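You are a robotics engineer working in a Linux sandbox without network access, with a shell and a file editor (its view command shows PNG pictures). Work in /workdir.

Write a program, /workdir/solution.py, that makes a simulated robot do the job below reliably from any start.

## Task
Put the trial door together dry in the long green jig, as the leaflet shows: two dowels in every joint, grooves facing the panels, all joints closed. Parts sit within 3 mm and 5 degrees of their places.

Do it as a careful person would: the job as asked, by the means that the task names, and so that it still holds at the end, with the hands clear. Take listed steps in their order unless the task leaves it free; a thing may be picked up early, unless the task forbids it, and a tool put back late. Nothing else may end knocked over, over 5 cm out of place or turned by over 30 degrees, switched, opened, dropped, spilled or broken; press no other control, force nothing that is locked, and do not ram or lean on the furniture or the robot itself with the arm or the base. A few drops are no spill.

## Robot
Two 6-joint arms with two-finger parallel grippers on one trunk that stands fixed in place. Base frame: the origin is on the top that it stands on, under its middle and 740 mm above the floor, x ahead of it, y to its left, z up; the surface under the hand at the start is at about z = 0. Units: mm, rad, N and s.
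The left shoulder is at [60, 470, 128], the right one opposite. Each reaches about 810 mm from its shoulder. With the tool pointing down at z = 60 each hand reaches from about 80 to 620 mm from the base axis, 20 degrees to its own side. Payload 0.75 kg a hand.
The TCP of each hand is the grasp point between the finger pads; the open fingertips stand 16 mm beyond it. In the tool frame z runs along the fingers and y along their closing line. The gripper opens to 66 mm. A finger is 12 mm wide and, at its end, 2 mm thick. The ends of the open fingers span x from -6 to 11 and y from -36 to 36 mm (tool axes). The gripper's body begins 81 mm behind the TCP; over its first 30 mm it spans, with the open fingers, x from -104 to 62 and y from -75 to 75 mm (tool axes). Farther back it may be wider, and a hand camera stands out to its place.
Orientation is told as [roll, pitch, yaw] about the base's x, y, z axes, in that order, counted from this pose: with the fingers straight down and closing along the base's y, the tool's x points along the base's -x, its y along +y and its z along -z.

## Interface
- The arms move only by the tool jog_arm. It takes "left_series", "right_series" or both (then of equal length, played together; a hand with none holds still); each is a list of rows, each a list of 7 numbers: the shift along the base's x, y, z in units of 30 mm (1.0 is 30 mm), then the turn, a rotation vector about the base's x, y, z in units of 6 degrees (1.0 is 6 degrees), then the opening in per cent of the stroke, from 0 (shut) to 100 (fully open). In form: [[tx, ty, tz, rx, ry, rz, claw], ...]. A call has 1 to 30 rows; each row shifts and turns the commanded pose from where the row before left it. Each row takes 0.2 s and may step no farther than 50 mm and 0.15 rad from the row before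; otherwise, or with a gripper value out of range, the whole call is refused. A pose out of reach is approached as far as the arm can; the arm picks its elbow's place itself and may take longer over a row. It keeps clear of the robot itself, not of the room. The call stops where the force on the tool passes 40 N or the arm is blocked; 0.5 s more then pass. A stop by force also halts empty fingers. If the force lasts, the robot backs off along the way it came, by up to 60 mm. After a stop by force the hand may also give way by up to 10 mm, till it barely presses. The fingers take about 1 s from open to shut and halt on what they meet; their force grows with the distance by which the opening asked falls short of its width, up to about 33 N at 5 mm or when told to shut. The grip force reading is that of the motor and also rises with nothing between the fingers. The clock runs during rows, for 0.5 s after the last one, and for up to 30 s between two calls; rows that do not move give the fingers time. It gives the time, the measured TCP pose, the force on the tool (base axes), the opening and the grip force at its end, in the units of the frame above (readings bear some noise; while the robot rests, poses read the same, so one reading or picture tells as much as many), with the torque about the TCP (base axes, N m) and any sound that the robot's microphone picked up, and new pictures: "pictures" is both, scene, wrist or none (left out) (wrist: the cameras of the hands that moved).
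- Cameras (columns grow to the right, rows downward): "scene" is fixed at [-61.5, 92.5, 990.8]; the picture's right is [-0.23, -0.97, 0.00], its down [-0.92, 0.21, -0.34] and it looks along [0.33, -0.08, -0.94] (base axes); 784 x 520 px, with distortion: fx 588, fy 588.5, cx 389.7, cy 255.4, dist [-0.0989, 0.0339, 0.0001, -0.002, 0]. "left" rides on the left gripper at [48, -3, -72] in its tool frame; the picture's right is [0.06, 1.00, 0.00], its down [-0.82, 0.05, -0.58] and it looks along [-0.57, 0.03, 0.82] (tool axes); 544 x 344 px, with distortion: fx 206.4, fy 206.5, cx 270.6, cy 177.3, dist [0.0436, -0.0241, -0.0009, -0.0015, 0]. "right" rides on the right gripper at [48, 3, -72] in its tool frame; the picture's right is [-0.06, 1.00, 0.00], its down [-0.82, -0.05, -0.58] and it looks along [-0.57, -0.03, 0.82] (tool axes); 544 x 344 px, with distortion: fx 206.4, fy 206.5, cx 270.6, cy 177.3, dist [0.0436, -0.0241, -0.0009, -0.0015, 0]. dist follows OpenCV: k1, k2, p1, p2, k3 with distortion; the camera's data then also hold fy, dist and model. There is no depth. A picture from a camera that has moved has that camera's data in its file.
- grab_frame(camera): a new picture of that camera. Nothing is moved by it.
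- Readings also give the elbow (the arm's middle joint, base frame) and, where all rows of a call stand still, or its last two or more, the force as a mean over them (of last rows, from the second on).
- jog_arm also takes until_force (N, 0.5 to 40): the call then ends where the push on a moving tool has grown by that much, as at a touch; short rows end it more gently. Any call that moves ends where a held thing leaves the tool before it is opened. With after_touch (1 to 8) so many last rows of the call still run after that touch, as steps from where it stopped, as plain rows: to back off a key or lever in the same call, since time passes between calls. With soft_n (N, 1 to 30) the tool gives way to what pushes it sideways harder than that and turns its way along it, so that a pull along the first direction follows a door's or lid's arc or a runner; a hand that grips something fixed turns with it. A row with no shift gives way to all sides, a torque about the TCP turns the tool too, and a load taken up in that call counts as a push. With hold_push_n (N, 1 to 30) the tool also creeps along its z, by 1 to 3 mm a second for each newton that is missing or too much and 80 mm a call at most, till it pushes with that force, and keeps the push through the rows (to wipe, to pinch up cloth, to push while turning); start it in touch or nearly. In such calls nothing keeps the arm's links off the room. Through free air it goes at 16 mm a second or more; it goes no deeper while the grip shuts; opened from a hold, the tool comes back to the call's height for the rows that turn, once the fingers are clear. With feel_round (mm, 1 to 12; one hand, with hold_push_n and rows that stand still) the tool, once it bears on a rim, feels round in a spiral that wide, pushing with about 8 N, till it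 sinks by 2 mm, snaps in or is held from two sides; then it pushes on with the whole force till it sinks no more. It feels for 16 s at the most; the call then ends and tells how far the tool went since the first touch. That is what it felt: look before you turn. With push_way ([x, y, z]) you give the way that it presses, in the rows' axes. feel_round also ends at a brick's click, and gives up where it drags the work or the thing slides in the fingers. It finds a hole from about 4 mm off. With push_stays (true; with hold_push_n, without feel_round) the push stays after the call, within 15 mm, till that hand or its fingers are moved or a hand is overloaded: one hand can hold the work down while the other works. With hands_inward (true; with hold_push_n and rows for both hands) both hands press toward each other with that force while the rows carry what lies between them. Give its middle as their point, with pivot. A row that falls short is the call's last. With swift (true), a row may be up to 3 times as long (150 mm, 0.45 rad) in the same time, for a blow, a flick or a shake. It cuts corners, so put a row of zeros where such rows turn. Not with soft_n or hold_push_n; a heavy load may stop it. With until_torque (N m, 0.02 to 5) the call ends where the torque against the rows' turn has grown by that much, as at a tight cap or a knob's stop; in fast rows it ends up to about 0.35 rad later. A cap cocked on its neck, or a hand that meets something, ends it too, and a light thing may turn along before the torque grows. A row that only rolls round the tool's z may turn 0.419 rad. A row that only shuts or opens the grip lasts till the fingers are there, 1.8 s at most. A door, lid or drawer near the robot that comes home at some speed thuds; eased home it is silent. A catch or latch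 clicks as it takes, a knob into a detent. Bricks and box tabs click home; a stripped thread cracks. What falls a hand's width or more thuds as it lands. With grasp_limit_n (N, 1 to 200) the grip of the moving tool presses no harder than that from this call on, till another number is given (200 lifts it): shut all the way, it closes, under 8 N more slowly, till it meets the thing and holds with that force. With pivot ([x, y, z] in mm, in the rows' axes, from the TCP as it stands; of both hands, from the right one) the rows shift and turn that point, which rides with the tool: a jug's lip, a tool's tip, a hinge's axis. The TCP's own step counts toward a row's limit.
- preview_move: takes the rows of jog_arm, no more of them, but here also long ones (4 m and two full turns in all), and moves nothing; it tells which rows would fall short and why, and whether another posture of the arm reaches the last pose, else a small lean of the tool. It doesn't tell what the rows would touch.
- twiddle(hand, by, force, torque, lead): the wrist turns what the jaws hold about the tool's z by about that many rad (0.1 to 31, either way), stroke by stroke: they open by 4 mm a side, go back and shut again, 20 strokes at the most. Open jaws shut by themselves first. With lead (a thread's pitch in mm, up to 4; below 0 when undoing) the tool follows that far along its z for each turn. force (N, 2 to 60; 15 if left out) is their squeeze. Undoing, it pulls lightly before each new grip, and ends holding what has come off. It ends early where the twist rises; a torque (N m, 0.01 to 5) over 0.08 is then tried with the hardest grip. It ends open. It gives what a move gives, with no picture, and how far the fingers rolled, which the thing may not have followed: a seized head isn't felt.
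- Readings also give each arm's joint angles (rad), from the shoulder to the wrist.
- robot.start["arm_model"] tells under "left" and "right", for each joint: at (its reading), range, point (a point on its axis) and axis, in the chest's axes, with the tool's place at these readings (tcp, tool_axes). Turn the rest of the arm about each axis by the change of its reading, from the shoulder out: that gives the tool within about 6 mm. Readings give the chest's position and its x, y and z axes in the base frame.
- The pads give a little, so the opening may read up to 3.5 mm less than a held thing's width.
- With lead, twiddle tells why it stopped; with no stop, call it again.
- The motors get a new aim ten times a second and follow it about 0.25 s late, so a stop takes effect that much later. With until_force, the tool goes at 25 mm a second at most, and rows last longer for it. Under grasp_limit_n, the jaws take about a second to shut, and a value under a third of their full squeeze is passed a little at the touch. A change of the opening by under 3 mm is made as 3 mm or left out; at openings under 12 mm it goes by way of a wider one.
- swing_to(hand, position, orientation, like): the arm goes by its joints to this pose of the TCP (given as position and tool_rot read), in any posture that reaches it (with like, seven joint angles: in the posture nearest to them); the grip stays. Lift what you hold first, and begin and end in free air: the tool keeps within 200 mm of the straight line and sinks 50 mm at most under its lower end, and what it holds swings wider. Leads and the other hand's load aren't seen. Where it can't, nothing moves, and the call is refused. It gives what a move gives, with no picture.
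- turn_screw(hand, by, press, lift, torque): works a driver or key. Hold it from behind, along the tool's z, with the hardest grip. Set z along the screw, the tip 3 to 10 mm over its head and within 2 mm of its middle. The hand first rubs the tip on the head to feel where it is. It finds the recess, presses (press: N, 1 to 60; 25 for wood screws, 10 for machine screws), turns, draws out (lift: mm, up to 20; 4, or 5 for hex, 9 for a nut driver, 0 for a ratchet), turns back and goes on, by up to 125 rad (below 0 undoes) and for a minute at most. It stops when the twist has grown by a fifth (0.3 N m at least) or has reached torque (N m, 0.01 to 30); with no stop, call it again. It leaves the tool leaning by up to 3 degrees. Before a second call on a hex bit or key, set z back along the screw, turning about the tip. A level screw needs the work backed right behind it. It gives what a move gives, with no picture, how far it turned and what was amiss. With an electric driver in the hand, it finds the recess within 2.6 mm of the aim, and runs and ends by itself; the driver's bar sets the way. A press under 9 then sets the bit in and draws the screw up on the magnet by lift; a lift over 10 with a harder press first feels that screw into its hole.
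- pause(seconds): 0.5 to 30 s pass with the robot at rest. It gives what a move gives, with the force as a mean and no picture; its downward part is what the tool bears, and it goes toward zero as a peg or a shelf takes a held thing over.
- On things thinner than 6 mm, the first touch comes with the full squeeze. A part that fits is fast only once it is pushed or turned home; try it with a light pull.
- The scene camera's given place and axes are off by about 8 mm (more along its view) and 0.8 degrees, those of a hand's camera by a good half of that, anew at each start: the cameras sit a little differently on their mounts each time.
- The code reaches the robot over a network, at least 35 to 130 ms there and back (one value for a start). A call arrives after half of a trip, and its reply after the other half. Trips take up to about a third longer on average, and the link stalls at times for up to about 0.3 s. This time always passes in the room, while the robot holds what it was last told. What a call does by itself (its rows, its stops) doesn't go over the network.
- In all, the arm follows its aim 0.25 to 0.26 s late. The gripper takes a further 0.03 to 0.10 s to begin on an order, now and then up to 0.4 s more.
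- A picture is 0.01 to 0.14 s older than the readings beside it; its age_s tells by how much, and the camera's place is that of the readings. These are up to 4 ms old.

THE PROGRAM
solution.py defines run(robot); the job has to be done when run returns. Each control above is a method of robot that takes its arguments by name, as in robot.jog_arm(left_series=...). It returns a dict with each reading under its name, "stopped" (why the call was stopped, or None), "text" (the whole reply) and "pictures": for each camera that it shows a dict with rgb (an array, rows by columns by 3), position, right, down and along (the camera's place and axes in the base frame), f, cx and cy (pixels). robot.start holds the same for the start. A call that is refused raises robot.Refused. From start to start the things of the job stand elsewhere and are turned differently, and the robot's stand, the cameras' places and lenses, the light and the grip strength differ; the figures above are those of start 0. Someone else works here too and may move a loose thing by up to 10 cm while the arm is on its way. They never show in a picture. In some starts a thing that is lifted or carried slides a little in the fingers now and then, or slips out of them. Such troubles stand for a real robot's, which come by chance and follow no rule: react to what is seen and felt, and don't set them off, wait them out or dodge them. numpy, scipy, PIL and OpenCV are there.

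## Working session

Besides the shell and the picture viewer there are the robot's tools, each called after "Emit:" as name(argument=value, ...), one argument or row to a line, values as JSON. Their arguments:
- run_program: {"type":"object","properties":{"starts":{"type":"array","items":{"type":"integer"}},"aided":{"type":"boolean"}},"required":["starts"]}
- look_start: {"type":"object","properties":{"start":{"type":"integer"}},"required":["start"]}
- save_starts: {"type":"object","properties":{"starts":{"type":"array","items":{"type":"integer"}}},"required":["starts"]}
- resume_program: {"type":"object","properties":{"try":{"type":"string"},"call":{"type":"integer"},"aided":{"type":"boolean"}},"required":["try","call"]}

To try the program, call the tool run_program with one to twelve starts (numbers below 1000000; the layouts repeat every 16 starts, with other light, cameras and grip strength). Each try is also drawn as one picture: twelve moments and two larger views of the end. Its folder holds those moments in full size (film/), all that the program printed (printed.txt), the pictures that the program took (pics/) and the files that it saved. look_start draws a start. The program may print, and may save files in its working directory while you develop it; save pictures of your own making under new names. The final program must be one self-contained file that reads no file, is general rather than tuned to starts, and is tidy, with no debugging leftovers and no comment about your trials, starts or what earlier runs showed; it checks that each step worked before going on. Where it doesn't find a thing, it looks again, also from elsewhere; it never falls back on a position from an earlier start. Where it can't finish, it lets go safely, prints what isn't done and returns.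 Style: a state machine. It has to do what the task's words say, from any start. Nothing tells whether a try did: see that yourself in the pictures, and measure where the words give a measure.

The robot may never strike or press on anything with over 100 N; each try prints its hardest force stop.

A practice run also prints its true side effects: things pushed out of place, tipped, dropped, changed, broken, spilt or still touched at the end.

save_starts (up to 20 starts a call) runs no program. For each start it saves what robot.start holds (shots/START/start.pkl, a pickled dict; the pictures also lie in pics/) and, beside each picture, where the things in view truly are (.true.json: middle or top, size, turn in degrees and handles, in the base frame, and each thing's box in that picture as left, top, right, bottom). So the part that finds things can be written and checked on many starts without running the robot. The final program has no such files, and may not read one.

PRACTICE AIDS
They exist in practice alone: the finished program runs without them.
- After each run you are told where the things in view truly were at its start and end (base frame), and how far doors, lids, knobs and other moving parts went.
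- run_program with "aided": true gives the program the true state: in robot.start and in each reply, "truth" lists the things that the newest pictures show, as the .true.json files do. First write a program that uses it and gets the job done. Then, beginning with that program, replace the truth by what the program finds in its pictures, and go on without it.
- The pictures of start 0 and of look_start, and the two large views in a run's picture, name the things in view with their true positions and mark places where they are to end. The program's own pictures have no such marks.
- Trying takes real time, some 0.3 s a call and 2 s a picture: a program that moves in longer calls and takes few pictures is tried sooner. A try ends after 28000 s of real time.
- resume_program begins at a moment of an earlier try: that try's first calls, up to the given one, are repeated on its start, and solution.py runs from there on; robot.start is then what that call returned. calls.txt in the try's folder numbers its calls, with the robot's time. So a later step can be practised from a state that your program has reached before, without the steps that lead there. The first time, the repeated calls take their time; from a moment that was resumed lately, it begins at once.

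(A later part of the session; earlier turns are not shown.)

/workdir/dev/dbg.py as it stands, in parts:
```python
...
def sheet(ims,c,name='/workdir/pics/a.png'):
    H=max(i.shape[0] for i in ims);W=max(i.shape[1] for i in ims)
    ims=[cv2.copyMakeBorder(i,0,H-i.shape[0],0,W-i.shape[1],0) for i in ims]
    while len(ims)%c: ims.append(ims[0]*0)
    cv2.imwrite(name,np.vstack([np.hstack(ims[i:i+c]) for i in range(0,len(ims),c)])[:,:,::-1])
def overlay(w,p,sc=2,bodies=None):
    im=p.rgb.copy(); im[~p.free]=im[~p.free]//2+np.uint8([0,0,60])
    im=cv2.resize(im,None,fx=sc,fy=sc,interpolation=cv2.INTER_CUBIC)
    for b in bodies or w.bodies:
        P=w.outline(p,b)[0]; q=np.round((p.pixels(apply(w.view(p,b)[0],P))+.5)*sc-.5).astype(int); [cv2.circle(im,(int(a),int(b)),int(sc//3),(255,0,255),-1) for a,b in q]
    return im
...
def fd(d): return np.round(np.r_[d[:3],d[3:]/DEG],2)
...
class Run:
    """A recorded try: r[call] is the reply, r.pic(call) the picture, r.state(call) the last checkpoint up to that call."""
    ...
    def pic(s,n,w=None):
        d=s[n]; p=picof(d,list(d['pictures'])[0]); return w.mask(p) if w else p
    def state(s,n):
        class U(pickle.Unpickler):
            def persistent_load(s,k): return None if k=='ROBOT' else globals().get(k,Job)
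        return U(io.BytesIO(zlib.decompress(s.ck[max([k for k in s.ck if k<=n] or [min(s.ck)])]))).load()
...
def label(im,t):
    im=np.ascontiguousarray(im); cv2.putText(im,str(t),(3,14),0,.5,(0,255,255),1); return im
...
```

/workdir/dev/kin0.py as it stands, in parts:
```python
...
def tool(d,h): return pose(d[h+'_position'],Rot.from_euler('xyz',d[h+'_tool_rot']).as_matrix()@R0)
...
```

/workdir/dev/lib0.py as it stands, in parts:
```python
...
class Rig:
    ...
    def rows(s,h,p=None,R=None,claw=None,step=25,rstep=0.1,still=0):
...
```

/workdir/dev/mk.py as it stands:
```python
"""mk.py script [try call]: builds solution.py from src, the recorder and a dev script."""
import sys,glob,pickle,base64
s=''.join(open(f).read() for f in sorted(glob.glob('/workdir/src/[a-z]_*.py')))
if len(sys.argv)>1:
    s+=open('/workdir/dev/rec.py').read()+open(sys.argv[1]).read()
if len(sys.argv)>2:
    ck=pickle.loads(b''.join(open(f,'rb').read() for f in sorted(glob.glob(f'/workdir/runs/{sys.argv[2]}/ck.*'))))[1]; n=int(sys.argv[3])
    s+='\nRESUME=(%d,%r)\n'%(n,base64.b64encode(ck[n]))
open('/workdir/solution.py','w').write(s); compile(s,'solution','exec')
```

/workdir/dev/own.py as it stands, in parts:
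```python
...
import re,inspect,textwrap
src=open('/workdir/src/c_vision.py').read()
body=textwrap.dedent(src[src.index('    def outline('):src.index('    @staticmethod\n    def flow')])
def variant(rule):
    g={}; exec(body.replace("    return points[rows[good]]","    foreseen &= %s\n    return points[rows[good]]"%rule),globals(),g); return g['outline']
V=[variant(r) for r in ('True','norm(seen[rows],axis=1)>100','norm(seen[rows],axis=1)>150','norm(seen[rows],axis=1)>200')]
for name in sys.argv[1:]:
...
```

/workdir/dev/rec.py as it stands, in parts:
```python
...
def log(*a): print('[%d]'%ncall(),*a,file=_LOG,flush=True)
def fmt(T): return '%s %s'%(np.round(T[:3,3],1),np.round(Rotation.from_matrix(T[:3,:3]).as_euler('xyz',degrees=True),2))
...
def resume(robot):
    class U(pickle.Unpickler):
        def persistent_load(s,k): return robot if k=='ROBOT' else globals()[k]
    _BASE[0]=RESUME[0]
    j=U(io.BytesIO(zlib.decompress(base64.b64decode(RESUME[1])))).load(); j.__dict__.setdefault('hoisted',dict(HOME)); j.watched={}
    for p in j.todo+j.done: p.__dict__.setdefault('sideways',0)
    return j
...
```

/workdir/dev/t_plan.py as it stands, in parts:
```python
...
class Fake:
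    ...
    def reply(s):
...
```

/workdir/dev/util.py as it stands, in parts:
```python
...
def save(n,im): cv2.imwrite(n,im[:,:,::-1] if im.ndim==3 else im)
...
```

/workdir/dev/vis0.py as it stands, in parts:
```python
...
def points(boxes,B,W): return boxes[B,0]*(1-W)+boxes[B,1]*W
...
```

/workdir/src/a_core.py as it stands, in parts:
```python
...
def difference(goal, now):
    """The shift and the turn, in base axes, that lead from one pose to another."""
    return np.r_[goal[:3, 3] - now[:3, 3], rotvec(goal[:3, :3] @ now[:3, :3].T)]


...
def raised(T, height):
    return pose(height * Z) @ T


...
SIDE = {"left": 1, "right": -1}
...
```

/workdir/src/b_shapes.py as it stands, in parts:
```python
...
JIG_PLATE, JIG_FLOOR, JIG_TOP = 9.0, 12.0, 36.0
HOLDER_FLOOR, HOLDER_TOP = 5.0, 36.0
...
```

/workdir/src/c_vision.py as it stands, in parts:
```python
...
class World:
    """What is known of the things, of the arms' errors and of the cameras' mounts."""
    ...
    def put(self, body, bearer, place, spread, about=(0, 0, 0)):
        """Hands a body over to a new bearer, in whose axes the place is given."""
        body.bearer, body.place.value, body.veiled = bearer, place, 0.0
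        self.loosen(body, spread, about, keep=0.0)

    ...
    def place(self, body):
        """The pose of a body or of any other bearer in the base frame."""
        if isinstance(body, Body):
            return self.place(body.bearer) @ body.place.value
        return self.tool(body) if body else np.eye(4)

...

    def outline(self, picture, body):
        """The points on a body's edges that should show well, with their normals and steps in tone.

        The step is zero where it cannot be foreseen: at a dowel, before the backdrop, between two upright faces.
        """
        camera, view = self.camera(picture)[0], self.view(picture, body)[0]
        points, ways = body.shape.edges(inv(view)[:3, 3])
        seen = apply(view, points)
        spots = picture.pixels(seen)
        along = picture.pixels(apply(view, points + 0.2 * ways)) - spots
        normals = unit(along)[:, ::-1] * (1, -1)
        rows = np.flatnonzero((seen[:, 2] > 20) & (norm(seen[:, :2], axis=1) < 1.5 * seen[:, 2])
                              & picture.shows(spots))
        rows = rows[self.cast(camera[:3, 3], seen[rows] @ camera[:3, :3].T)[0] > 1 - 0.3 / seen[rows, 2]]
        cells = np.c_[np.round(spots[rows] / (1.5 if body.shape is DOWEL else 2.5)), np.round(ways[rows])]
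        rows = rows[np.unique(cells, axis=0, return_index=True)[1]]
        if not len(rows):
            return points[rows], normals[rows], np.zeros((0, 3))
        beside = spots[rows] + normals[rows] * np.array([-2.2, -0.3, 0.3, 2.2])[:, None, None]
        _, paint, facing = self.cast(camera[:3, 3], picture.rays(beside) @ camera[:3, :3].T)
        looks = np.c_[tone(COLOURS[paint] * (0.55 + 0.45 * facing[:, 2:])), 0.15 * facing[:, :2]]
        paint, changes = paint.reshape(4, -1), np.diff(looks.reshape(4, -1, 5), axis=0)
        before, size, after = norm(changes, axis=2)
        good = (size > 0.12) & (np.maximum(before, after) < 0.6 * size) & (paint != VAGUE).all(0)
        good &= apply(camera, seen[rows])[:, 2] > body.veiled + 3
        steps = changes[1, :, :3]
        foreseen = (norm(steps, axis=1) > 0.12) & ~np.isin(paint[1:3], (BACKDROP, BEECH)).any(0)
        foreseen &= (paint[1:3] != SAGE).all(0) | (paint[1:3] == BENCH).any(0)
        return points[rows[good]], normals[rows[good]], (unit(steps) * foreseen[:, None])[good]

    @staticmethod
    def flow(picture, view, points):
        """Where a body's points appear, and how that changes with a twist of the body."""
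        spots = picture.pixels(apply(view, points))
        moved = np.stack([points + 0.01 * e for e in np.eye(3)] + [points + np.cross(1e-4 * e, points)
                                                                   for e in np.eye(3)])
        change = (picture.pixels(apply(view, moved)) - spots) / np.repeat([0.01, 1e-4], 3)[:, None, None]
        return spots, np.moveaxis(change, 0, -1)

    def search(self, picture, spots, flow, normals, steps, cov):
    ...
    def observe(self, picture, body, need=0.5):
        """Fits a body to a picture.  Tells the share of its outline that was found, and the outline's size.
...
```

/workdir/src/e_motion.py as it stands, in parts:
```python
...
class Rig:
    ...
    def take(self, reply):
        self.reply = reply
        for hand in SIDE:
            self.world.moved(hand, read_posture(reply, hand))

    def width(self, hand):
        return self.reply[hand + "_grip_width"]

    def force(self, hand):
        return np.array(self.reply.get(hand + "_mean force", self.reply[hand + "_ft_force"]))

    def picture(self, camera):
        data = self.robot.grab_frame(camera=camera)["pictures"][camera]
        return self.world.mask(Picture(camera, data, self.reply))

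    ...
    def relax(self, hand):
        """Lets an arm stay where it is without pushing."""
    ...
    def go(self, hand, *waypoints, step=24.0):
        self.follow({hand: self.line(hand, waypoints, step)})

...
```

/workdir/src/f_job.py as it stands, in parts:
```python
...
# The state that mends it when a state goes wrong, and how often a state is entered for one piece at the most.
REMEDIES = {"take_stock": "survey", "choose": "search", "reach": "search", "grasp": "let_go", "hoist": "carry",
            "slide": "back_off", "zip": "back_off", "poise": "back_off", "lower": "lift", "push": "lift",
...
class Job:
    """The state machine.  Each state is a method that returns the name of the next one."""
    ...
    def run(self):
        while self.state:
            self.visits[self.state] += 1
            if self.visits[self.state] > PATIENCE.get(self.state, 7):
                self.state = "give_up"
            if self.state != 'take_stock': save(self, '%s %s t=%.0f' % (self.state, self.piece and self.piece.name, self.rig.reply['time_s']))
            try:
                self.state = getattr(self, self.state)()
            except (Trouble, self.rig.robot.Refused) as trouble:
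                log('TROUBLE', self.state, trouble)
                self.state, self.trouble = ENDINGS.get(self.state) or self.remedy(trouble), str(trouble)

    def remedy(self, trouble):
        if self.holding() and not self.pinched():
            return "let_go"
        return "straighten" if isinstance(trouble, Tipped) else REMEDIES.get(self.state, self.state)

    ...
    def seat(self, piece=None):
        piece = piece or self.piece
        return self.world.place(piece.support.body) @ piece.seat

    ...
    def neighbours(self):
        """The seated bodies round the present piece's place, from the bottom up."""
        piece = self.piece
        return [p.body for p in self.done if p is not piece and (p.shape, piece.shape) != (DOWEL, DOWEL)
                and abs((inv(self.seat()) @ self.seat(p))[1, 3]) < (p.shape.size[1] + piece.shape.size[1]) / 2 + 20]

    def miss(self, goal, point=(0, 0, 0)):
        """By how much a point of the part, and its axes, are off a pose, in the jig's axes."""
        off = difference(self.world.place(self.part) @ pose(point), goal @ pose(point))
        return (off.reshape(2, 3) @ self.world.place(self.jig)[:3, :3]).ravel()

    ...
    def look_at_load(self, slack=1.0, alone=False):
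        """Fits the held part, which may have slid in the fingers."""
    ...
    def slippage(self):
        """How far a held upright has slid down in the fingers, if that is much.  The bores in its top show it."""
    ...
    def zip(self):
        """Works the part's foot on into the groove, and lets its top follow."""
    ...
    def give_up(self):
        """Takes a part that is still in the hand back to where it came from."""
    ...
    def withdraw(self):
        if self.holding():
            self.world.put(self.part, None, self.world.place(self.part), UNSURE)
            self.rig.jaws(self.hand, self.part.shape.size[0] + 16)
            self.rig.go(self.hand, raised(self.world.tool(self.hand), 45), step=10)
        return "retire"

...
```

```bash
cd /workdir; dev/lr 076_start115 0 500 150 | grep -v "nudge\|look \["; cat > /tmp/v3.py <<'EOF'
exec(open('/workdir/dev/dbg.py').read())
ims=[]
for name in ('075_start115','076_start115'):
    r=Run(name); j=r.state(310); w=j.world; p=r.pic(309,w)
    ims+=[label(cv2.resize(p.rgb,None,fx=1.5,fy=1.5,interpolation=cv2.INTER_CUBIC),name),overlay(w,p,1.5)]
sheet(ims,2)
EOF
python3 /tmp/v3.py
```

```text
[308] up 53.95990441659404 10.9 [ 0.82 -0.37 -4.53]
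[309] slippage 0
[310] real 1.4006597995758057
```

View /workdir/pics/a.png

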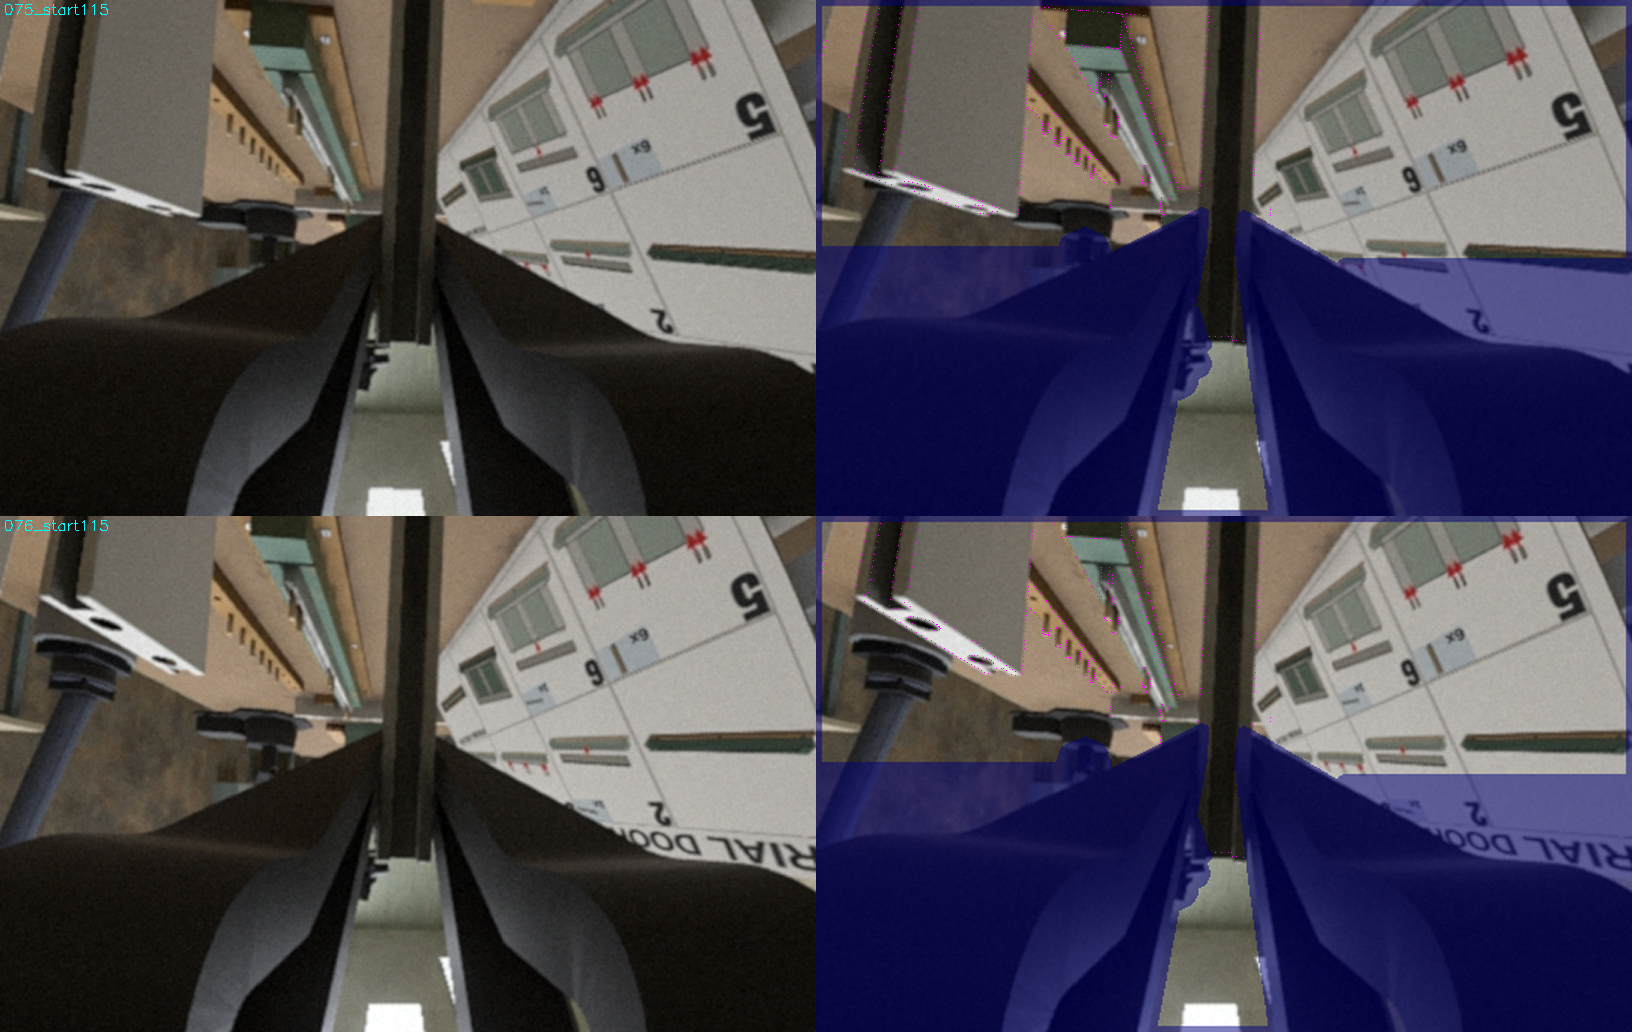

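```bash
cd /workdir && sed -n 327,372p runs/070_start115/calls.txt | paste - - - ; grep -n "swing_to" runs/072_start115/calls.txt | tail -6; cat > dev/go10.py <<'EOF'
@recorded
def run(robot):
    job=resume(robot); rig=job.rig; w=job.world; start=w.tool(job.hand)
    rig.take(robot.start)
    log('tool',fmt(w.tool(job.hand)),rig.width(job.hand),rig.force(job.hand),robot.start['left_gripper_force'])
    drop=job.slippage(); rig.picture('scene'); rig.picture('right'); save(job)
EOF
python3 dev/mk.py dev/go10.py 071_start115 308
```

```text
327 813.5 s grab_frame	328 820.4 s jog_arm	329 822.0 s jog_arm
330 822.8 s swing_to	331 829.6 s jog_arm	332 831.0 s jog_arm
333 831.1 s grab_frame	334 831.2 s grab_frame	335 833.7 s jog_arm
336 835.1 s jog_arm	337 836.5 s jog_arm	338 837.9 s jog_arm
339 838.0 s grab_frame	340 838.0 s grab_frame	341 840.7 s jog_arm
342 842.7 s jog_arm	343 849.1 s jog_arm	344 855.5 s jog_arm
345 856.3 s swing_to	346 856.4 s grab_frame	347 856.5 s grab_frame
348 858.0 s swing_to	349 862.2 s jog_arm	350 862.3 s grab_frame
351 862.4 s grab_frame	352 864.7 s jog_arm	353 866.0 s jog_arm
354 867.5 s jog_arm	355 868.9 s jog_arm	356 870.3 s jog_arm
357 871.6 s jog_arm	358 873.1 s jog_arm	359 873.1 s grab_frame
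360 873.2 s grab_frame	361 875.5 s jog_arm	362 876.9 s jog_arm
363 878.5 s jog_arm	364 878.6 s grab_frame	365 878.6 s grab_frame
366 881.3 s jog_arm	367 883.3 s jog_arm	368 889.7 s jog_arm
369 896.1 s jog_arm	370 896.9 s swing_to	371 897.0 s grab_frame
372 897.1 s grab_frame		
347:347 857.9 s swing_to
353:353 861.7 s swing_to
432:432 1215.3 s swing_to
528:528 1662.2 s swing_to
548:548 1741.4 s swing_to
549:549 1742.2 s swing_to
```

Emit:
resume_program(
  try="070_start115",
  call=328,
)

```text
start 115: the program ran to its end; ended at 821 s after 3 calls; force stops 0; side effects: door rail is still touched; picture: runs/077_start115/film.png
truly, at the start (base frame, mm): 
truly, at the end (base frame, mm):
```

Emit:
resume_program(
  try="070_start115",
  call=331,
)

```text
start 115: the program ran to its end; ended at 830 s after 3 calls; force stops 0; side effects: door rail is still touched; picture: runs/078_start115/film.png
truly, at the start (base frame, mm): 
truly, at the end (base frame, mm):
```

```bash
cd /workdir; cat runs/07[78]_start115/log.txt; cat > /tmp/v3.py <<'EOF'
exec(open('/workdir/dev/dbg.py').read())
ims=[]
for name in sys.argv[1:]:
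    r=Run(name); j=r.state(311); w=j.world
    ims+=[label(overlay(w,r.pic(309,w),1),name),cv2.resize(r.pic(310,w).rgb,(544,344)),overlay(w,r.pic(311,w),1)]
sheet(ims,3)
EOF
python3 /tmp/v3.py 077_start115 078_start115
```

```text
[308] tool [ 341.  -116.2  247.1] [178.97  49.8   90.45] 10.9 [-5.3  9.6 -2.6] 33.6
[309]   slippage 0
[311] CHECKPOINT 
[311] real 1.775202751159668
[308] tool [ 317.8 -139.   255.7] [179.34  51.63  90.21] 10.9 [-4.7  9.1 -4.3] 33.6
[309]   slippage 0
[311] CHECKPOINT 
[311] real 1.9048173427581787
```

View /workdir/pics/a.png

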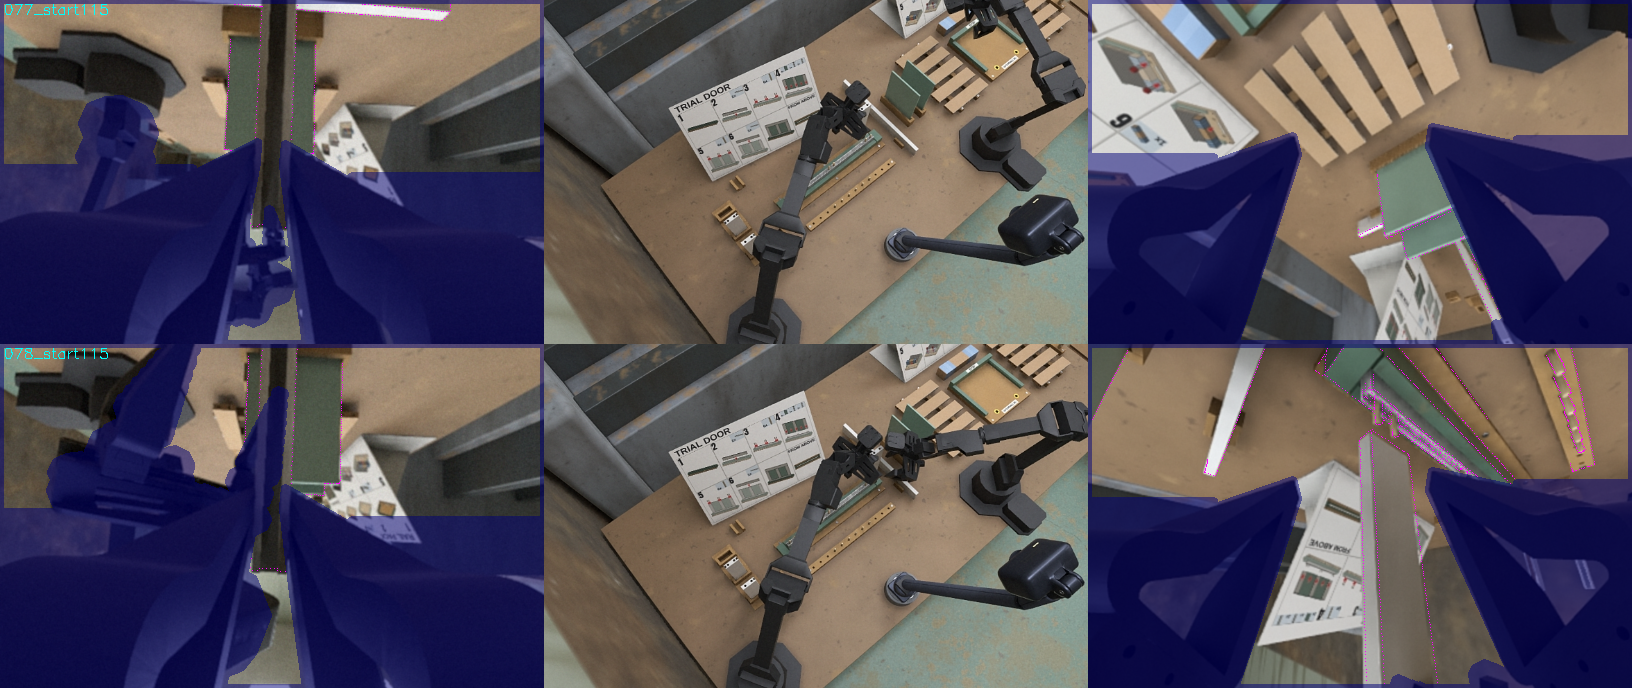

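Emit:
resume_program(
  try="070_start115",
  call=338,
)

```text
start 115: the program ran to its end; ended at 838 s after 3 calls; force stops 0; side effects: door rail is still touched; picture: runs/079_start115/film.png
truly, at the start (base frame, mm): 
truly, at the end (base frame, mm):
```

Emit:
resume_program(
  try="070_start115",
  call=342,
)

```text
start 115: the program ran to its end; ended at 843 s after 3 calls; force stops 0; side effects: door rail is still touched; picture: runs/080_start115/film.png
truly, at the start (base frame, mm): 
truly, at the end (base frame, mm):
```

Emit:
resume_program(
  try="070_start115",
  call=343,
)

```text
start 115: the program ran to its end; ended at 850 s after 3 calls; force stops 0; side effects: door rail is still touched; picture: runs/081_start115/film.png
truly, at the start (base frame, mm): 
truly, at the end (base frame, mm):
```

Emit:
resume_program(
  try="070_start115",
  call=344,
)

```text
start 115: the program ran to its end; ended at 856 s after 3 calls; force stops 0; side effects: door rail is still touched; picture: runs/082_start115/film.png
truly, at the start (base frame, mm): 
truly, at the end (base frame, mm):
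```

```bash
cd /workdir; cat runs/079_start115/log.txt runs/08[012]_start115/log.txt | grep -v "CHECK\|real"; python3 /tmp/v3.py 079_start115 080_start115 081_start115 082_start115
```

```text
[308] tool [ 317.4 -139.9  243.3] [179.93  51.24  91.48] 10.9 [ 3.57 -5.97 -1.67] 33.3
[309]   slippage 0
[308] tool [ 318.5 -142.1  233.2] [-179.34   51.12   92.15] 10.9 [ 2.8  -3.11 12.81] 33.3
[309]   slippage 0
[308] tool [ 316.7 -138.8  227. ] [179.5   52.62  90.3 ] 10.9 [ 2.9  -4.76 16.48] 33.3
[309]   slippage 0
[308] tool [ 317.  -138.6  216.4] [179.53  53.05  90.9 ] 10.9 [-0.72  2.4  15.43] 33.3
[309]   slippage 0
```

View /workdir/pics/a.png

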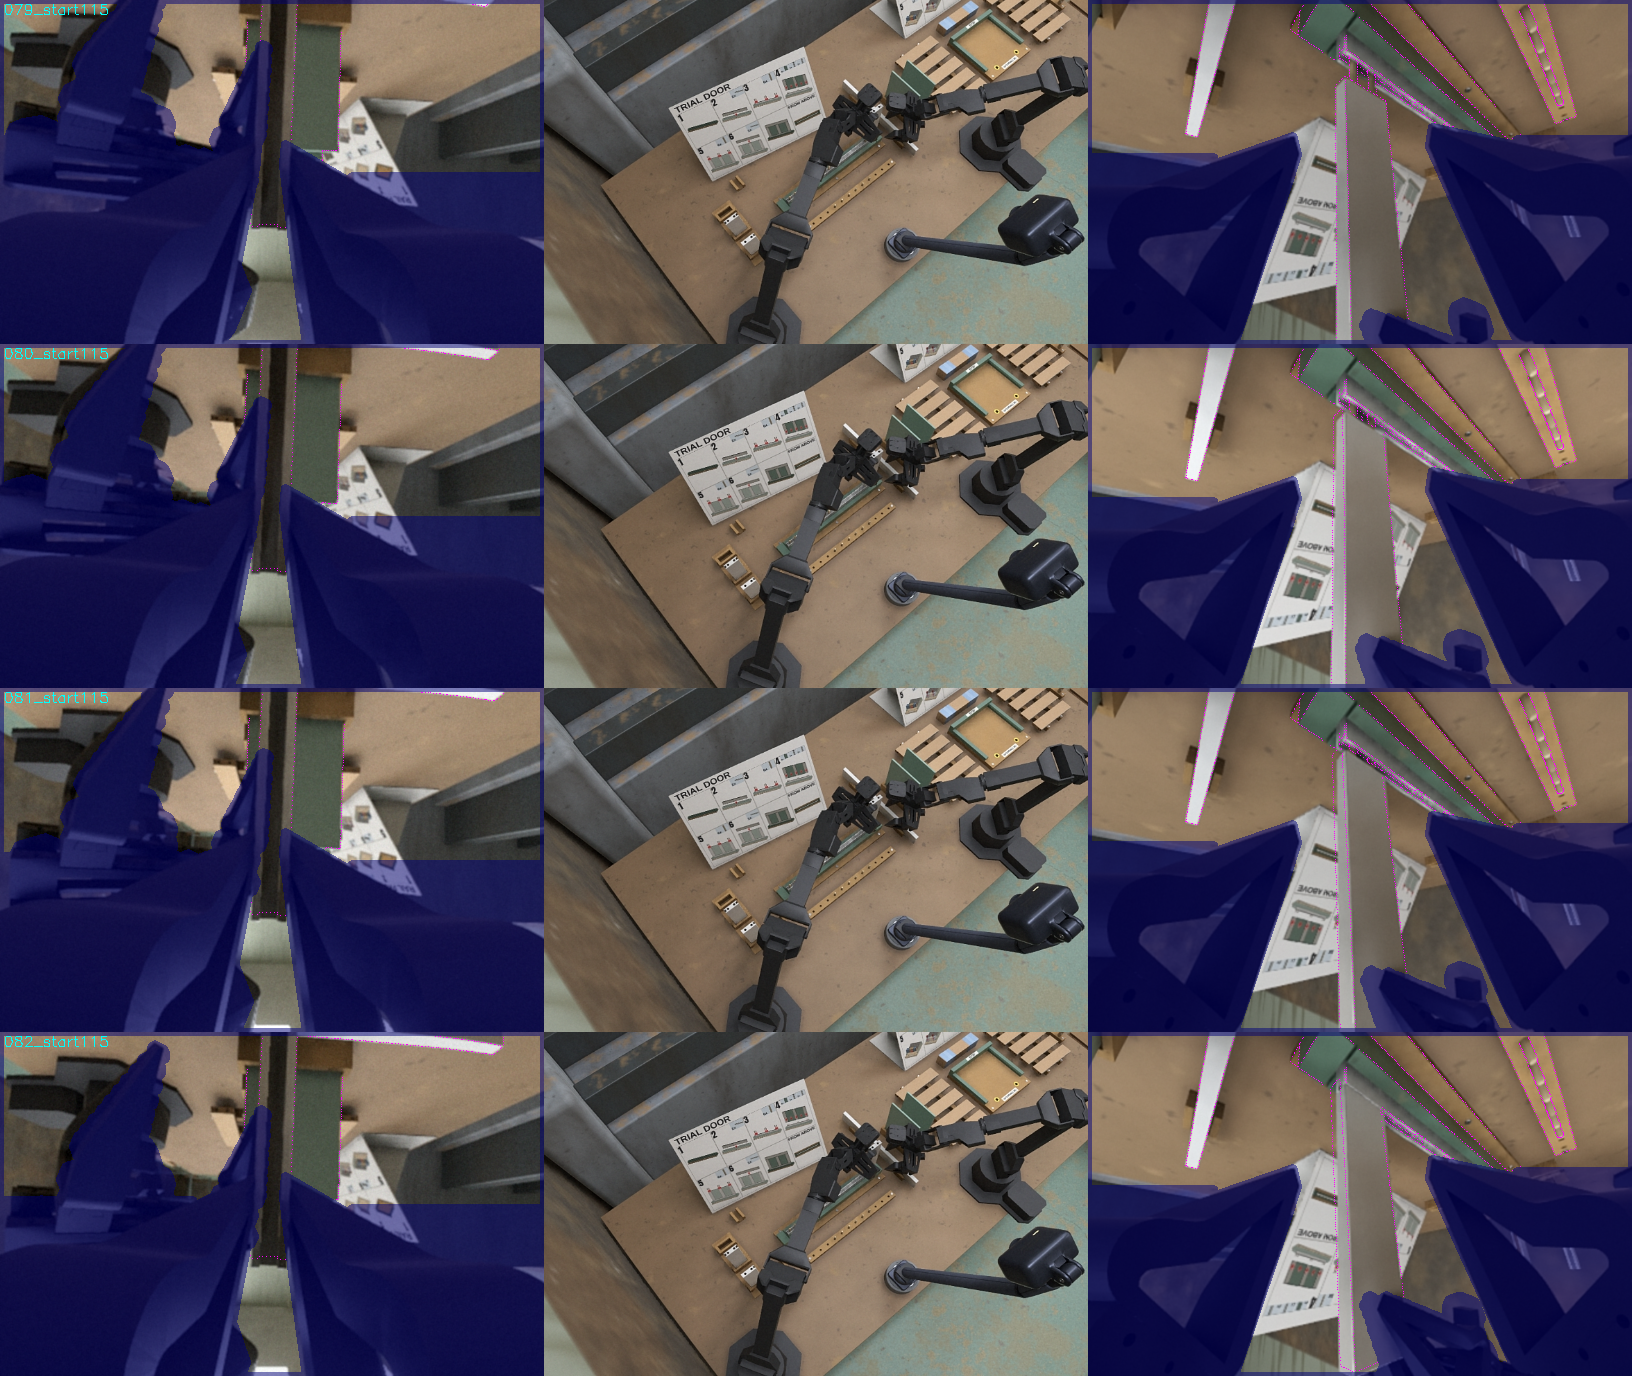

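```bash
cd /workdir && cat > /tmp/verdict.py <<'EOF'
exec(open('/workdir/dev/dbg.py').read())
import textwrap
log=lambda *a:None; save=lambda *a:None
src=open('/workdir/src/c_vision.py').read()
body=textwrap.dedent(src[src.index('    def outline('):src.index('    @staticmethod\n    def flow')])
def variant(rule):
    g={}; exec(body.replace("    return points[rows[good]]","    foreseen &= %s\n    return points[rows[good]]"%rule),globals(),g); return g['outline']
R=[Run('%03d_start115'%k) for k in (78,79,82)]
for rule in ('True','norm(seen[rows],axis=1)>150'):
    World.outline=variant(rule); j=R[0].state(311); w=j.world
    for r,slack in zip(R,(2,1,3)):
        j.rig.picture=lambda c: r.pic({'left':309,'right':311}[c],w)
        j.rig.take(r[311]); before=fd(j.miss(j.seat()))
        j.look_at_load(slack)
        print(rule,before,fd(j.miss(j.seat())),round(j.part.share,2),fd(difference(j.piece.grip@j.part.place.value,np.eye(4))),[round(b.share,2) for b in j.neighbours()], [np.round(w.observe(j.rig.picture(c),j.part,9),2) for c in SIDE])
EOF
python3 /tmp/verdict.py; grep -h -B1 -A1 "seen \[" runs/0{59,66,69,71}_*/log.txt | grep "seen" | sed 's/.*seen \[//; s/\]//' | awk '{print $3}' | sort -n | head -20 | paste -s
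```

```text
True [ 1.83 -2.15 37.49 -0.52 -0.54 -0.08] [ 3.22 -0.08 36.67 -0.27 -0.37 -0.07] 0.9 [-0.66  0.23  0.56  0.18  0.25 -0.14] [np.float64(0.84), np.float64(0.73), np.float64(0.56)] [array([ 0.85, 60.  ]), array([  0.9, 292. ])]
True [ 1.1  -0.1  24.87  0.07  0.02  0.68] [ 1.46 -0.07 24.26 -0.    0.04  0.67] 0.91 [-0.7  -0.02  0.63  0.04  0.27 -0.17] [np.float64(0.78), np.float64(0.42), np.float64(0.64)] [array([ 0.87, 54.  ]), array([  0.93, 295.  ])]
True [ 0.76 -4.61 -1.13 -1.94 -0.15  0.33] [ 1.44 -0.32  0.08 -0.59 -0.15  0.24] 0.9 [-0.83  3.75  2.09  1.35  0.31 -0.29] [np.float64(0.83), np.float64(0.0), np.float64(0.0)] [array([ 0.85, 62.  ]), array([  0.89, 287.  ])]
norm(seen[rows],axis=1)>150 [ 1.83 -2.15 37.49 -0.52 -0.54 -0.08] [ 3.23 -0.08 36.67 -0.26 -0.37 -0.07] 0.9 [-0.64  0.25  0.56  0.19  0.24 -0.13] [np.float64(0.84), np.float64(0.73), np.float64(0.56)] [array([ 0.87, 61.  ]), array([  0.9, 293. ])]
norm(seen[rows],axis=1)>150 [ 1.11 -0.09 24.87  0.07  0.01  0.68] [ 1.48 -0.04 24.25  0.01  0.03  0.68] 0.91 [-0.66  0.01  0.63  0.05  0.26 -0.16] [np.float64(0.79), np.float64(0.42), np.float64(0.63)] [array([ 0.85, 54.  ]), array([  0.93, 295.  ])]
norm(seen[rows],axis=1)>150 [ 0.78 -4.57 -1.14 -1.92 -0.16  0.34] [ 1.53 -0.23  0.12 -0.57 -0.18  0.26] 0.9 [-0.78  3.83  2.09  1.37  0.3  -0.28] [np.float64(0.82), np.float64(0.0), np.float64(0.0)] [array([ 0.85, 62.  ]), array([  0.89, 288.  ])]
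-1.84	-1.33	-0.85	-0.78	-0.65	-0.63	-0.62	-0.59	-0.57	-0.55	-0.51	-0.5	-0.48	-0.47	-0.46	-0.43	-0.42	-0.42	-0.42	-0.42
```

```bash
cd /workdir && cat > /tmp/v4.py <<'EOF'
exec(open('/workdir/dev/dbg.py').read())
r=Run('072_start115'); print(r.base, [(n,r[n]['call'],r[n]['time_s'],r[n]['left_position'],r[n]['left_grip_width']) for n in range(323,328)])
s=Run('082_start115'); print([(n,s[n]['call'],s[n]['time_s'],s[n]['left_position']) for n in range(308,310)])
j=r.state(325); w=j.world; print(fd(difference(j.piece.grip@j.part.place.value,np.eye(4))),fmt(w.tool('left')),fd(j.miss(j.seat())))
ims=[]
for n in (326,327):
    p=r.pic(n,w); ims+=[label(cv2.resize(p.rgb,None,fx=1.5,fy=1.5,interpolation=cv2.INTER_CUBIC),n),overlay(w,p,1.5)]
sheet(ims,2)
EOF
python3 /tmp/v4.py; sed -n 340,350p runs/072_start115/calls.txt | paste - - -
```

```text
323 [(323, 'start', 856.3, [317.4, -146.6, 209.7], 10.9), (324, 'swing_to', 857.1, [317.4, -146.6, 209.8], 10.9), (325, 'swing_to', 857.9, [317.4, -146.6, 209.8], 10.9), (326, 'grab_frame', 857.9, [317.4, -146.6, 209.8], 10.9), (327, 'grab_frame', 857.9, [317.4, -146.6, 209.8], 10.9)]
[(308, 'start', 855.5, [316.6, -146.1, 226.6]), (309, 'grab_frame', 855.5, [316.6, -146.1, 226.6])]
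[-0.47 -0.28  0.04 -0.01  0.18 -0.27] [ 318.4 -138.6  199.4] [-179.38   51.38   91.7 ] [ -0.15  -0.97 -18.62  -0.36   0.44   0.13]
340 838.0 s grab_frame	341 840.7 s jog_arm	342 842.7 s jog_arm
343 849.1 s jog_arm	344 855.5 s jog_arm	345 856.3 s swing_to
346 857.1 s swing_to	347 857.9 s swing_to	348 858.0 s grab_frame
349 858.1 s grab_frame	350 859.7 s grab_frame	
```

View /workdir/pics/a.png

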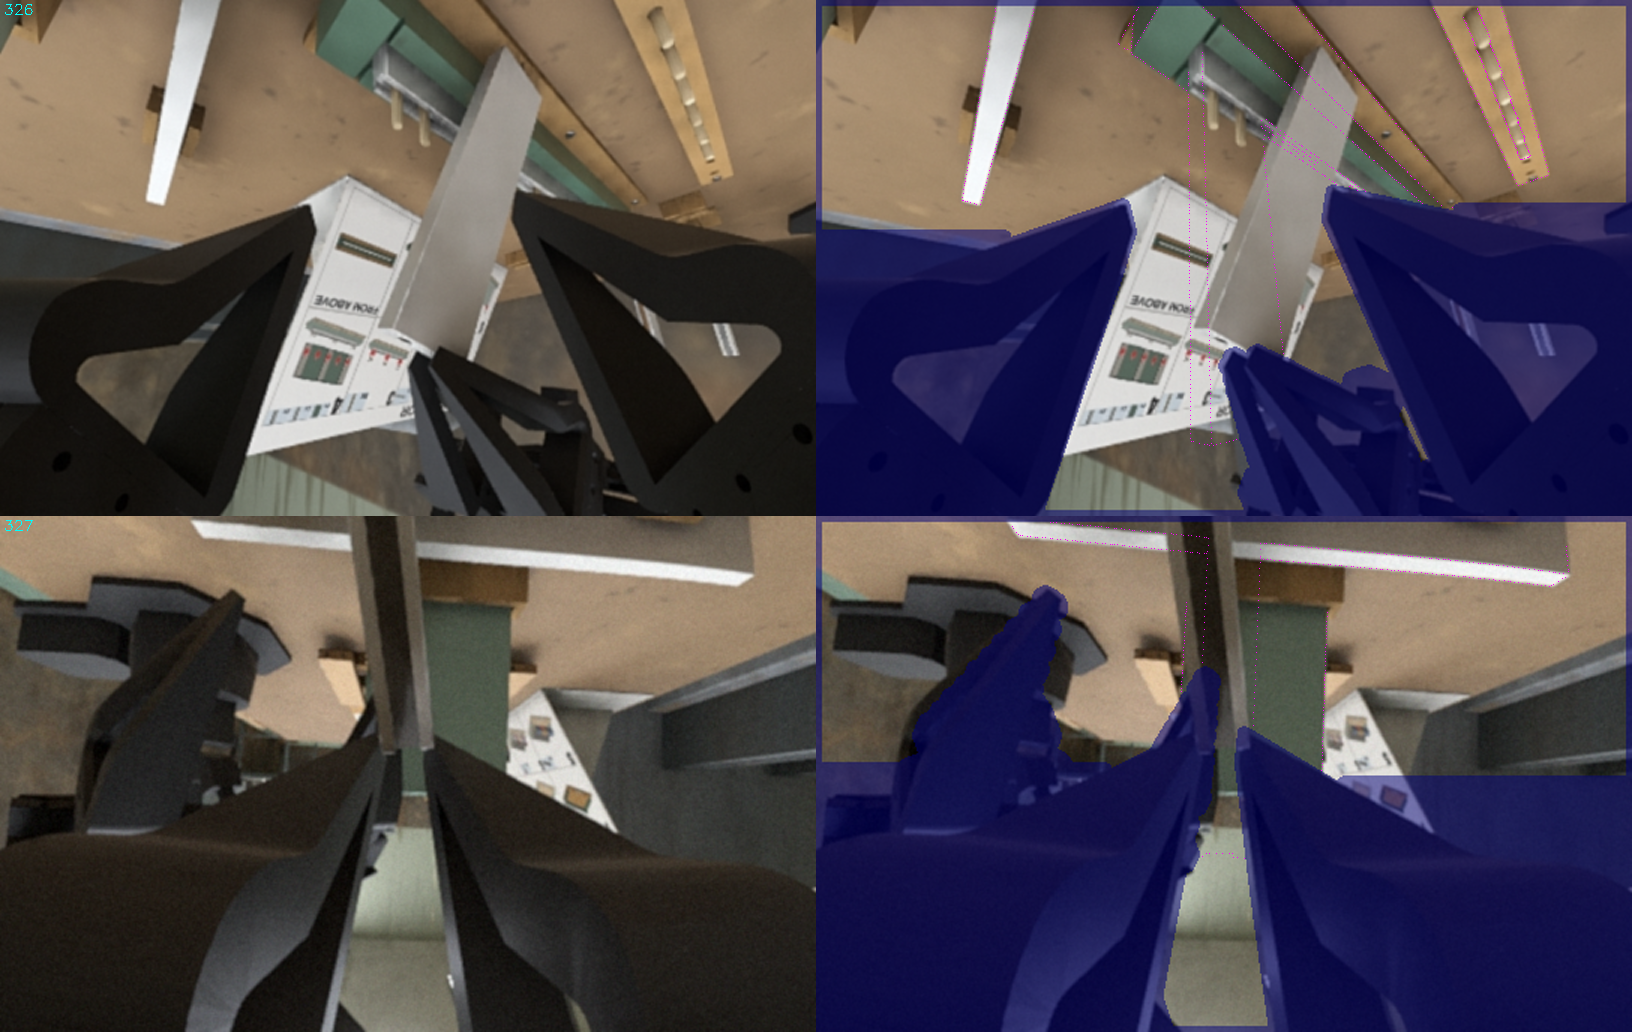

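```bash
cd /workdir && cat > dev/go10.py <<'EOF'
@recorded
def run(robot):
    job=resume(robot); rig=job.rig; w=job.world; start=w.tool(job.hand)
    rig.take(robot.start)
    up=w.tool(job.hand)[2,3]-start[2,3]; log('up',up,rig.width(job.hand),rig.force(job.hand))
    drop=job.slippage(); rig.picture('scene'); save(job)
    for h in SIDE: rig.relax(h)
    if not drop:
        for up in (45,55,70,100):
            rig.go(job.hand,raised(start,up)); job.slippage(); save(job)
        return
    rig.go(job.hand,raised(start,drop),step=4)
    rig.picture(job.hand); log('down',rig.force(job.hand),rig.width(job.hand))
    job.todo=job.todo[:1]; job.state='let_go'
    job.run()
EOF
python3 dev/mk.py dev/go10.py 059_start87 532; sed -n 530,536p runs/059_start87/calls.txt
```

```text
530 1340.4 s jog_arm
531 1341.8 s jog_arm
532 1343.3 s jog_arm
533 1345.9 s jog_arm
534 1348.5 s jog_arm
535 1348.7 s grab_frame
536 1356.0 s jog_arm
```

Emit:
resume_program(
  try="059_start87",
  call=533,
)

```text
refused: try: one of 071_start125, 072_start115, 073_start115, 074_start115, 075_start115, 076_start115, 077_start115, 078_start115, 079_start115, 080_start115, 081_start115, 082_start115
```

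```bash
cd /workdir; dev/lr 083_start87 0 900 150 | grep -v "nudge\|look \["
```

```text
grep: /workdir/runs/083_start87/log.txt: No such file or directory
```

```bash
cd /workdir && cat > dev/go11.py <<'EOF'
CAP=1750
@recorded
def run(robot):
    job=Job(robot); w=job.world
    def until(end):
        while job.state!=end:
            job.visits[job.state]+=1
            if job.visits[job.state]>5: raise SystemError('stuck')
            if job.state!='take_stock': save(job,'%s %s t=%.0f'%(job.state,job.piece and job.piece.name,job.rig.reply['time_s']))
            try: job.state=getattr(job,job.state)()
            except Trouble as t: log('TROUBLE',job.state,t); job.state=job.remedy(t)
    until('choose')
    job.todo[0].body=job.jig
    pieces=[p for p in job.todo if p.shape in UPRIGHTS]
    for p in pieces: p.seat=raised(p.seat,JIG_FLOOR)
    for k in range(30):
        job.todo=[pieces[k%3]]; job.visits=Counter(); job.state='choose'
        job.visits['search']=1
        until('carry')
        log('AGAIN',k,job.slippage()); save(job)
        job.give_up(); log('BACK',fd(difference(w.place(job.part),job.source)))
        job.withdraw(); w.put(job.part,None,job.source,(1,1,.3,.003,.003,.01)); job.part.veiled=HOLDER_TOP
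EOF
python3 dev/mk.py dev/go11.py
```

```text
(no output)
```

Emit:
run_program(
  starts=[63,87,106,127,115,108,66,83,69,77,97,78],
)

```text
start 63: the program ran to its end; ended at 561 s after 216 calls; force stops 0; side effects: none; picture: runs/083_start63/film.png
truly, at the start (base frame, mm): 
truly, at the end (base frame, mm): 
der(robot))
         ~~~~^^^^^^^^^^^^^^^^^
  File "solution.py", line 2216, in run
    until('carry')
    ~~~~~^^^^^^^^^
  File "solution.py", line 2205, in until
    if job.visits[job.state]>5: raise SystemError('stuck')
                                ^^^^^^^^^^^^^^^^^^^^^^^^^^
SystemError: stuck

start 87: the program ran to its end; ended at 202 s after 81 calls; force stops 0; side effects: none; picture: runs/083_start87/film.png
truly, at the start (base frame, mm): 
truly, at the end (base frame, mm): 
^^^^^^^^^^^^^^^^^^^^^^^^^^^^^^^^^
  File "solution.py", line 1093, in jaws
    self.drive({hand: [self.arms[hand].aim] * 3})
    ~~~~~~~~~~^^^^^^^^^^^^^^^^^^^^^^^^^^^^^^^^^^^
  File "solution.py", line 1020, in drive
    raise Trouble("a move was cut short")
<run_path>.Trouble: a move was cut short

start 106: the program ran to its end; ended at 617 s after 240 calls; force stops 0; side effects: none; picture: runs/083_start106/film.png
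truly, at the start (base frame, mm): 
truly, at the end (base frame, mm): 
der(robot))
         ~~~~^^^^^^^^^^^^^^^^^
  File "solution.py", line 2216, in run
    until('carry')
    ~~~~~^^^^^^^^^
  File "solution.py", line 2205, in until
    if job.visits[job.state]>5: raise SystemError('stuck')
                                ^^^^^^^^^^^^^^^^^^^^^^^^^^
SystemError: stuck

start 127: the program ran to its end; ended at 567 s after 214 calls; force stops 0; side effects: none; picture: runs/083_start127/film.png
truly, at the start (base frame, mm): 
truly, at the end (base frame, mm): 
der(robot))
         ~~~~^^^^^^^^^^^^^^^^^
  File "solution.py", line 2216, in run
    until('carry')
    ~~~~~^^^^^^^^^
  File "solution.py", line 2205, in until
    if job.visits[job.state]>5: raise SystemError('stuck')
                                ^^^^^^^^^^^^^^^^^^^^^^^^^^
SystemError: stuck

start 115: the program ran to its end; ended at 559 s after 217 calls; force stops 0; side effects: none; picture: runs/083_start115/film.png
truly, at the start (base frame, mm): 
truly, at the end (base frame, mm): 
der(robot))
         ~~~~^^^^^^^^^^^^^^^^^
  File "solution.py", line 2216, in run
    until('carry')
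    ~~~~~^^^^^^^^^
  File "solution.py", line 2205, in until
    if job.visits[job.state]>5: raise SystemError('stuck')
                                ^^^^^^^^^^^^^^^^^^^^^^^^^^
SystemError: stuck

start 108: the program ran to its end; ended at 629 s after 249 calls; force stops 0; side effects: none; picture: runs/083_start108/film.png
truly, at the start (base frame, mm): 
truly, at the end (base frame, mm): 
der(robot))
         ~~~~^^^^^^^^^^^^^^^^^
  File "solution.py", line 2216, in run
    until('carry')
    ~~~~~^^^^^^^^^
  File "solution.py", line 2205, in until
    if job.visits[job.state]>5: raise SystemError('stuck')
                                ^^^^^^^^^^^^^^^^^^^^^^^^^^
SystemError: stuck

start 66: the program ran to its end; ended at 672 s after 266 calls; force stops 0; side effects: none; picture: runs/083_start66/film.png
truly, at the start (base frame, mm): 
truly, at the end (base frame, mm): 
der(robot))
         ~~~~^^^^^^^^^^^^^^^^^
  File "solution.py", line 2216, in run
    until('carry')
    ~~~~~^^^^^^^^^
  File "solution.py", line 2205, in until
    if job.visits[job.state]>5: raise SystemError('stuck')
                                ^^^^^^^^^^^^^^^^^^^^^^^^^^
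SystemError: stuck

start 83: the program ran to its end; ended at 690 s after 276 calls; force stops 0; side effects: none; picture: runs/083_start83/film.png
truly, at the start (base frame, mm): 
truly, at the end (base frame, mm): 
der(robot))
         ~~~~^^^^^^^^^^^^^^^^^
  File "solution.py", line 2216, in run
    until('carry')
    ~~~~~^^^^^^^^^
  File "solution.py", line 2205, in until
    if job.visits[job.state]>5: raise SystemError('stuck')
                                ^^^^^^^^^^^^^^^^^^^^^^^^^^
SystemError: stuck

start 69: the program ran to its end; ended at 551 s after 210 calls; force stops 0; side effects: none; picture: runs/083_start69/film.png
truly, at the start (base frame, mm): 
truly, at the end (base frame, mm): 
der(robot))
         ~~~~^^^^^^^^^^^^^^^^^
  File "solution.py", line 2216, in run
    until('carry')
    ~~~~~^^^^^^^^^
  File "solution.py", line 2205, in until
    if job.visits[job.state]>5: raise SystemError('stuck')
                                ^^^^^^^^^^^^^^^^^^^^^^^^^^
SystemError: stuck

start 77: the program ran to its end; ended at 855 s after 342 calls; force stops 0; side effects: none; picture: runs/083_start77/film.png
truly, at the start (base frame, mm): 
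truly, at the end (base frame, mm): 
der(robot))
         ~~~~^^^^^^^^^^^^^^^^^
  File "solution.py", line 2216, in run
    until('carry')
    ~~~~~^^^^^^^^^
  File "solution.py", line 2205, in until
    if job.visits[job.state]>5: raise SystemError('stuck')
                                ^^^^^^^^^^^^^^^^^^^^^^^^^^
SystemError: stuck

start 97: the program ran to its end; ended at 601 s after 238 calls; force stops 1, the hardest at 45 N; side effects: none; picture: runs/083_start97/film.png
truly, at the start (base frame, mm): 
truly, at the end (base frame, mm): 
der(robot))
         ~~~~^^^^^^^^^^^^^^^^^
  File "solution.py", line 2216, in run
    until('carry')
    ~~~~~^^^^^^^^^
  File "solution.py", line 2205, in until
    if job.visits[job.state]>5: raise SystemError('stuck')
                                ^^^^^^^^^^^^^^^^^^^^^^^^^^
SystemError: stuck

start 78: the program ran to its end; ended at 612 s after 236 calls; force stops 0; side effects: none; picture: runs/083_start78/film.png
truly, at the start (base frame, mm): 
truly, at the end (base frame, mm): 
der(robot))
         ~~~~^^^^^^^^^^^^^^^^^
  File "solution.py", line 2216, in run
    until('carry')
    ~~~~~^^^^^^^^^
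  File "solution.py", line 2205, in until
    if job.visits[job.state]>5: raise SystemError('stuck')
                                ^^^^^^^^^^^^^^^^^^^^^^^^^^
SystemError: stuck
```

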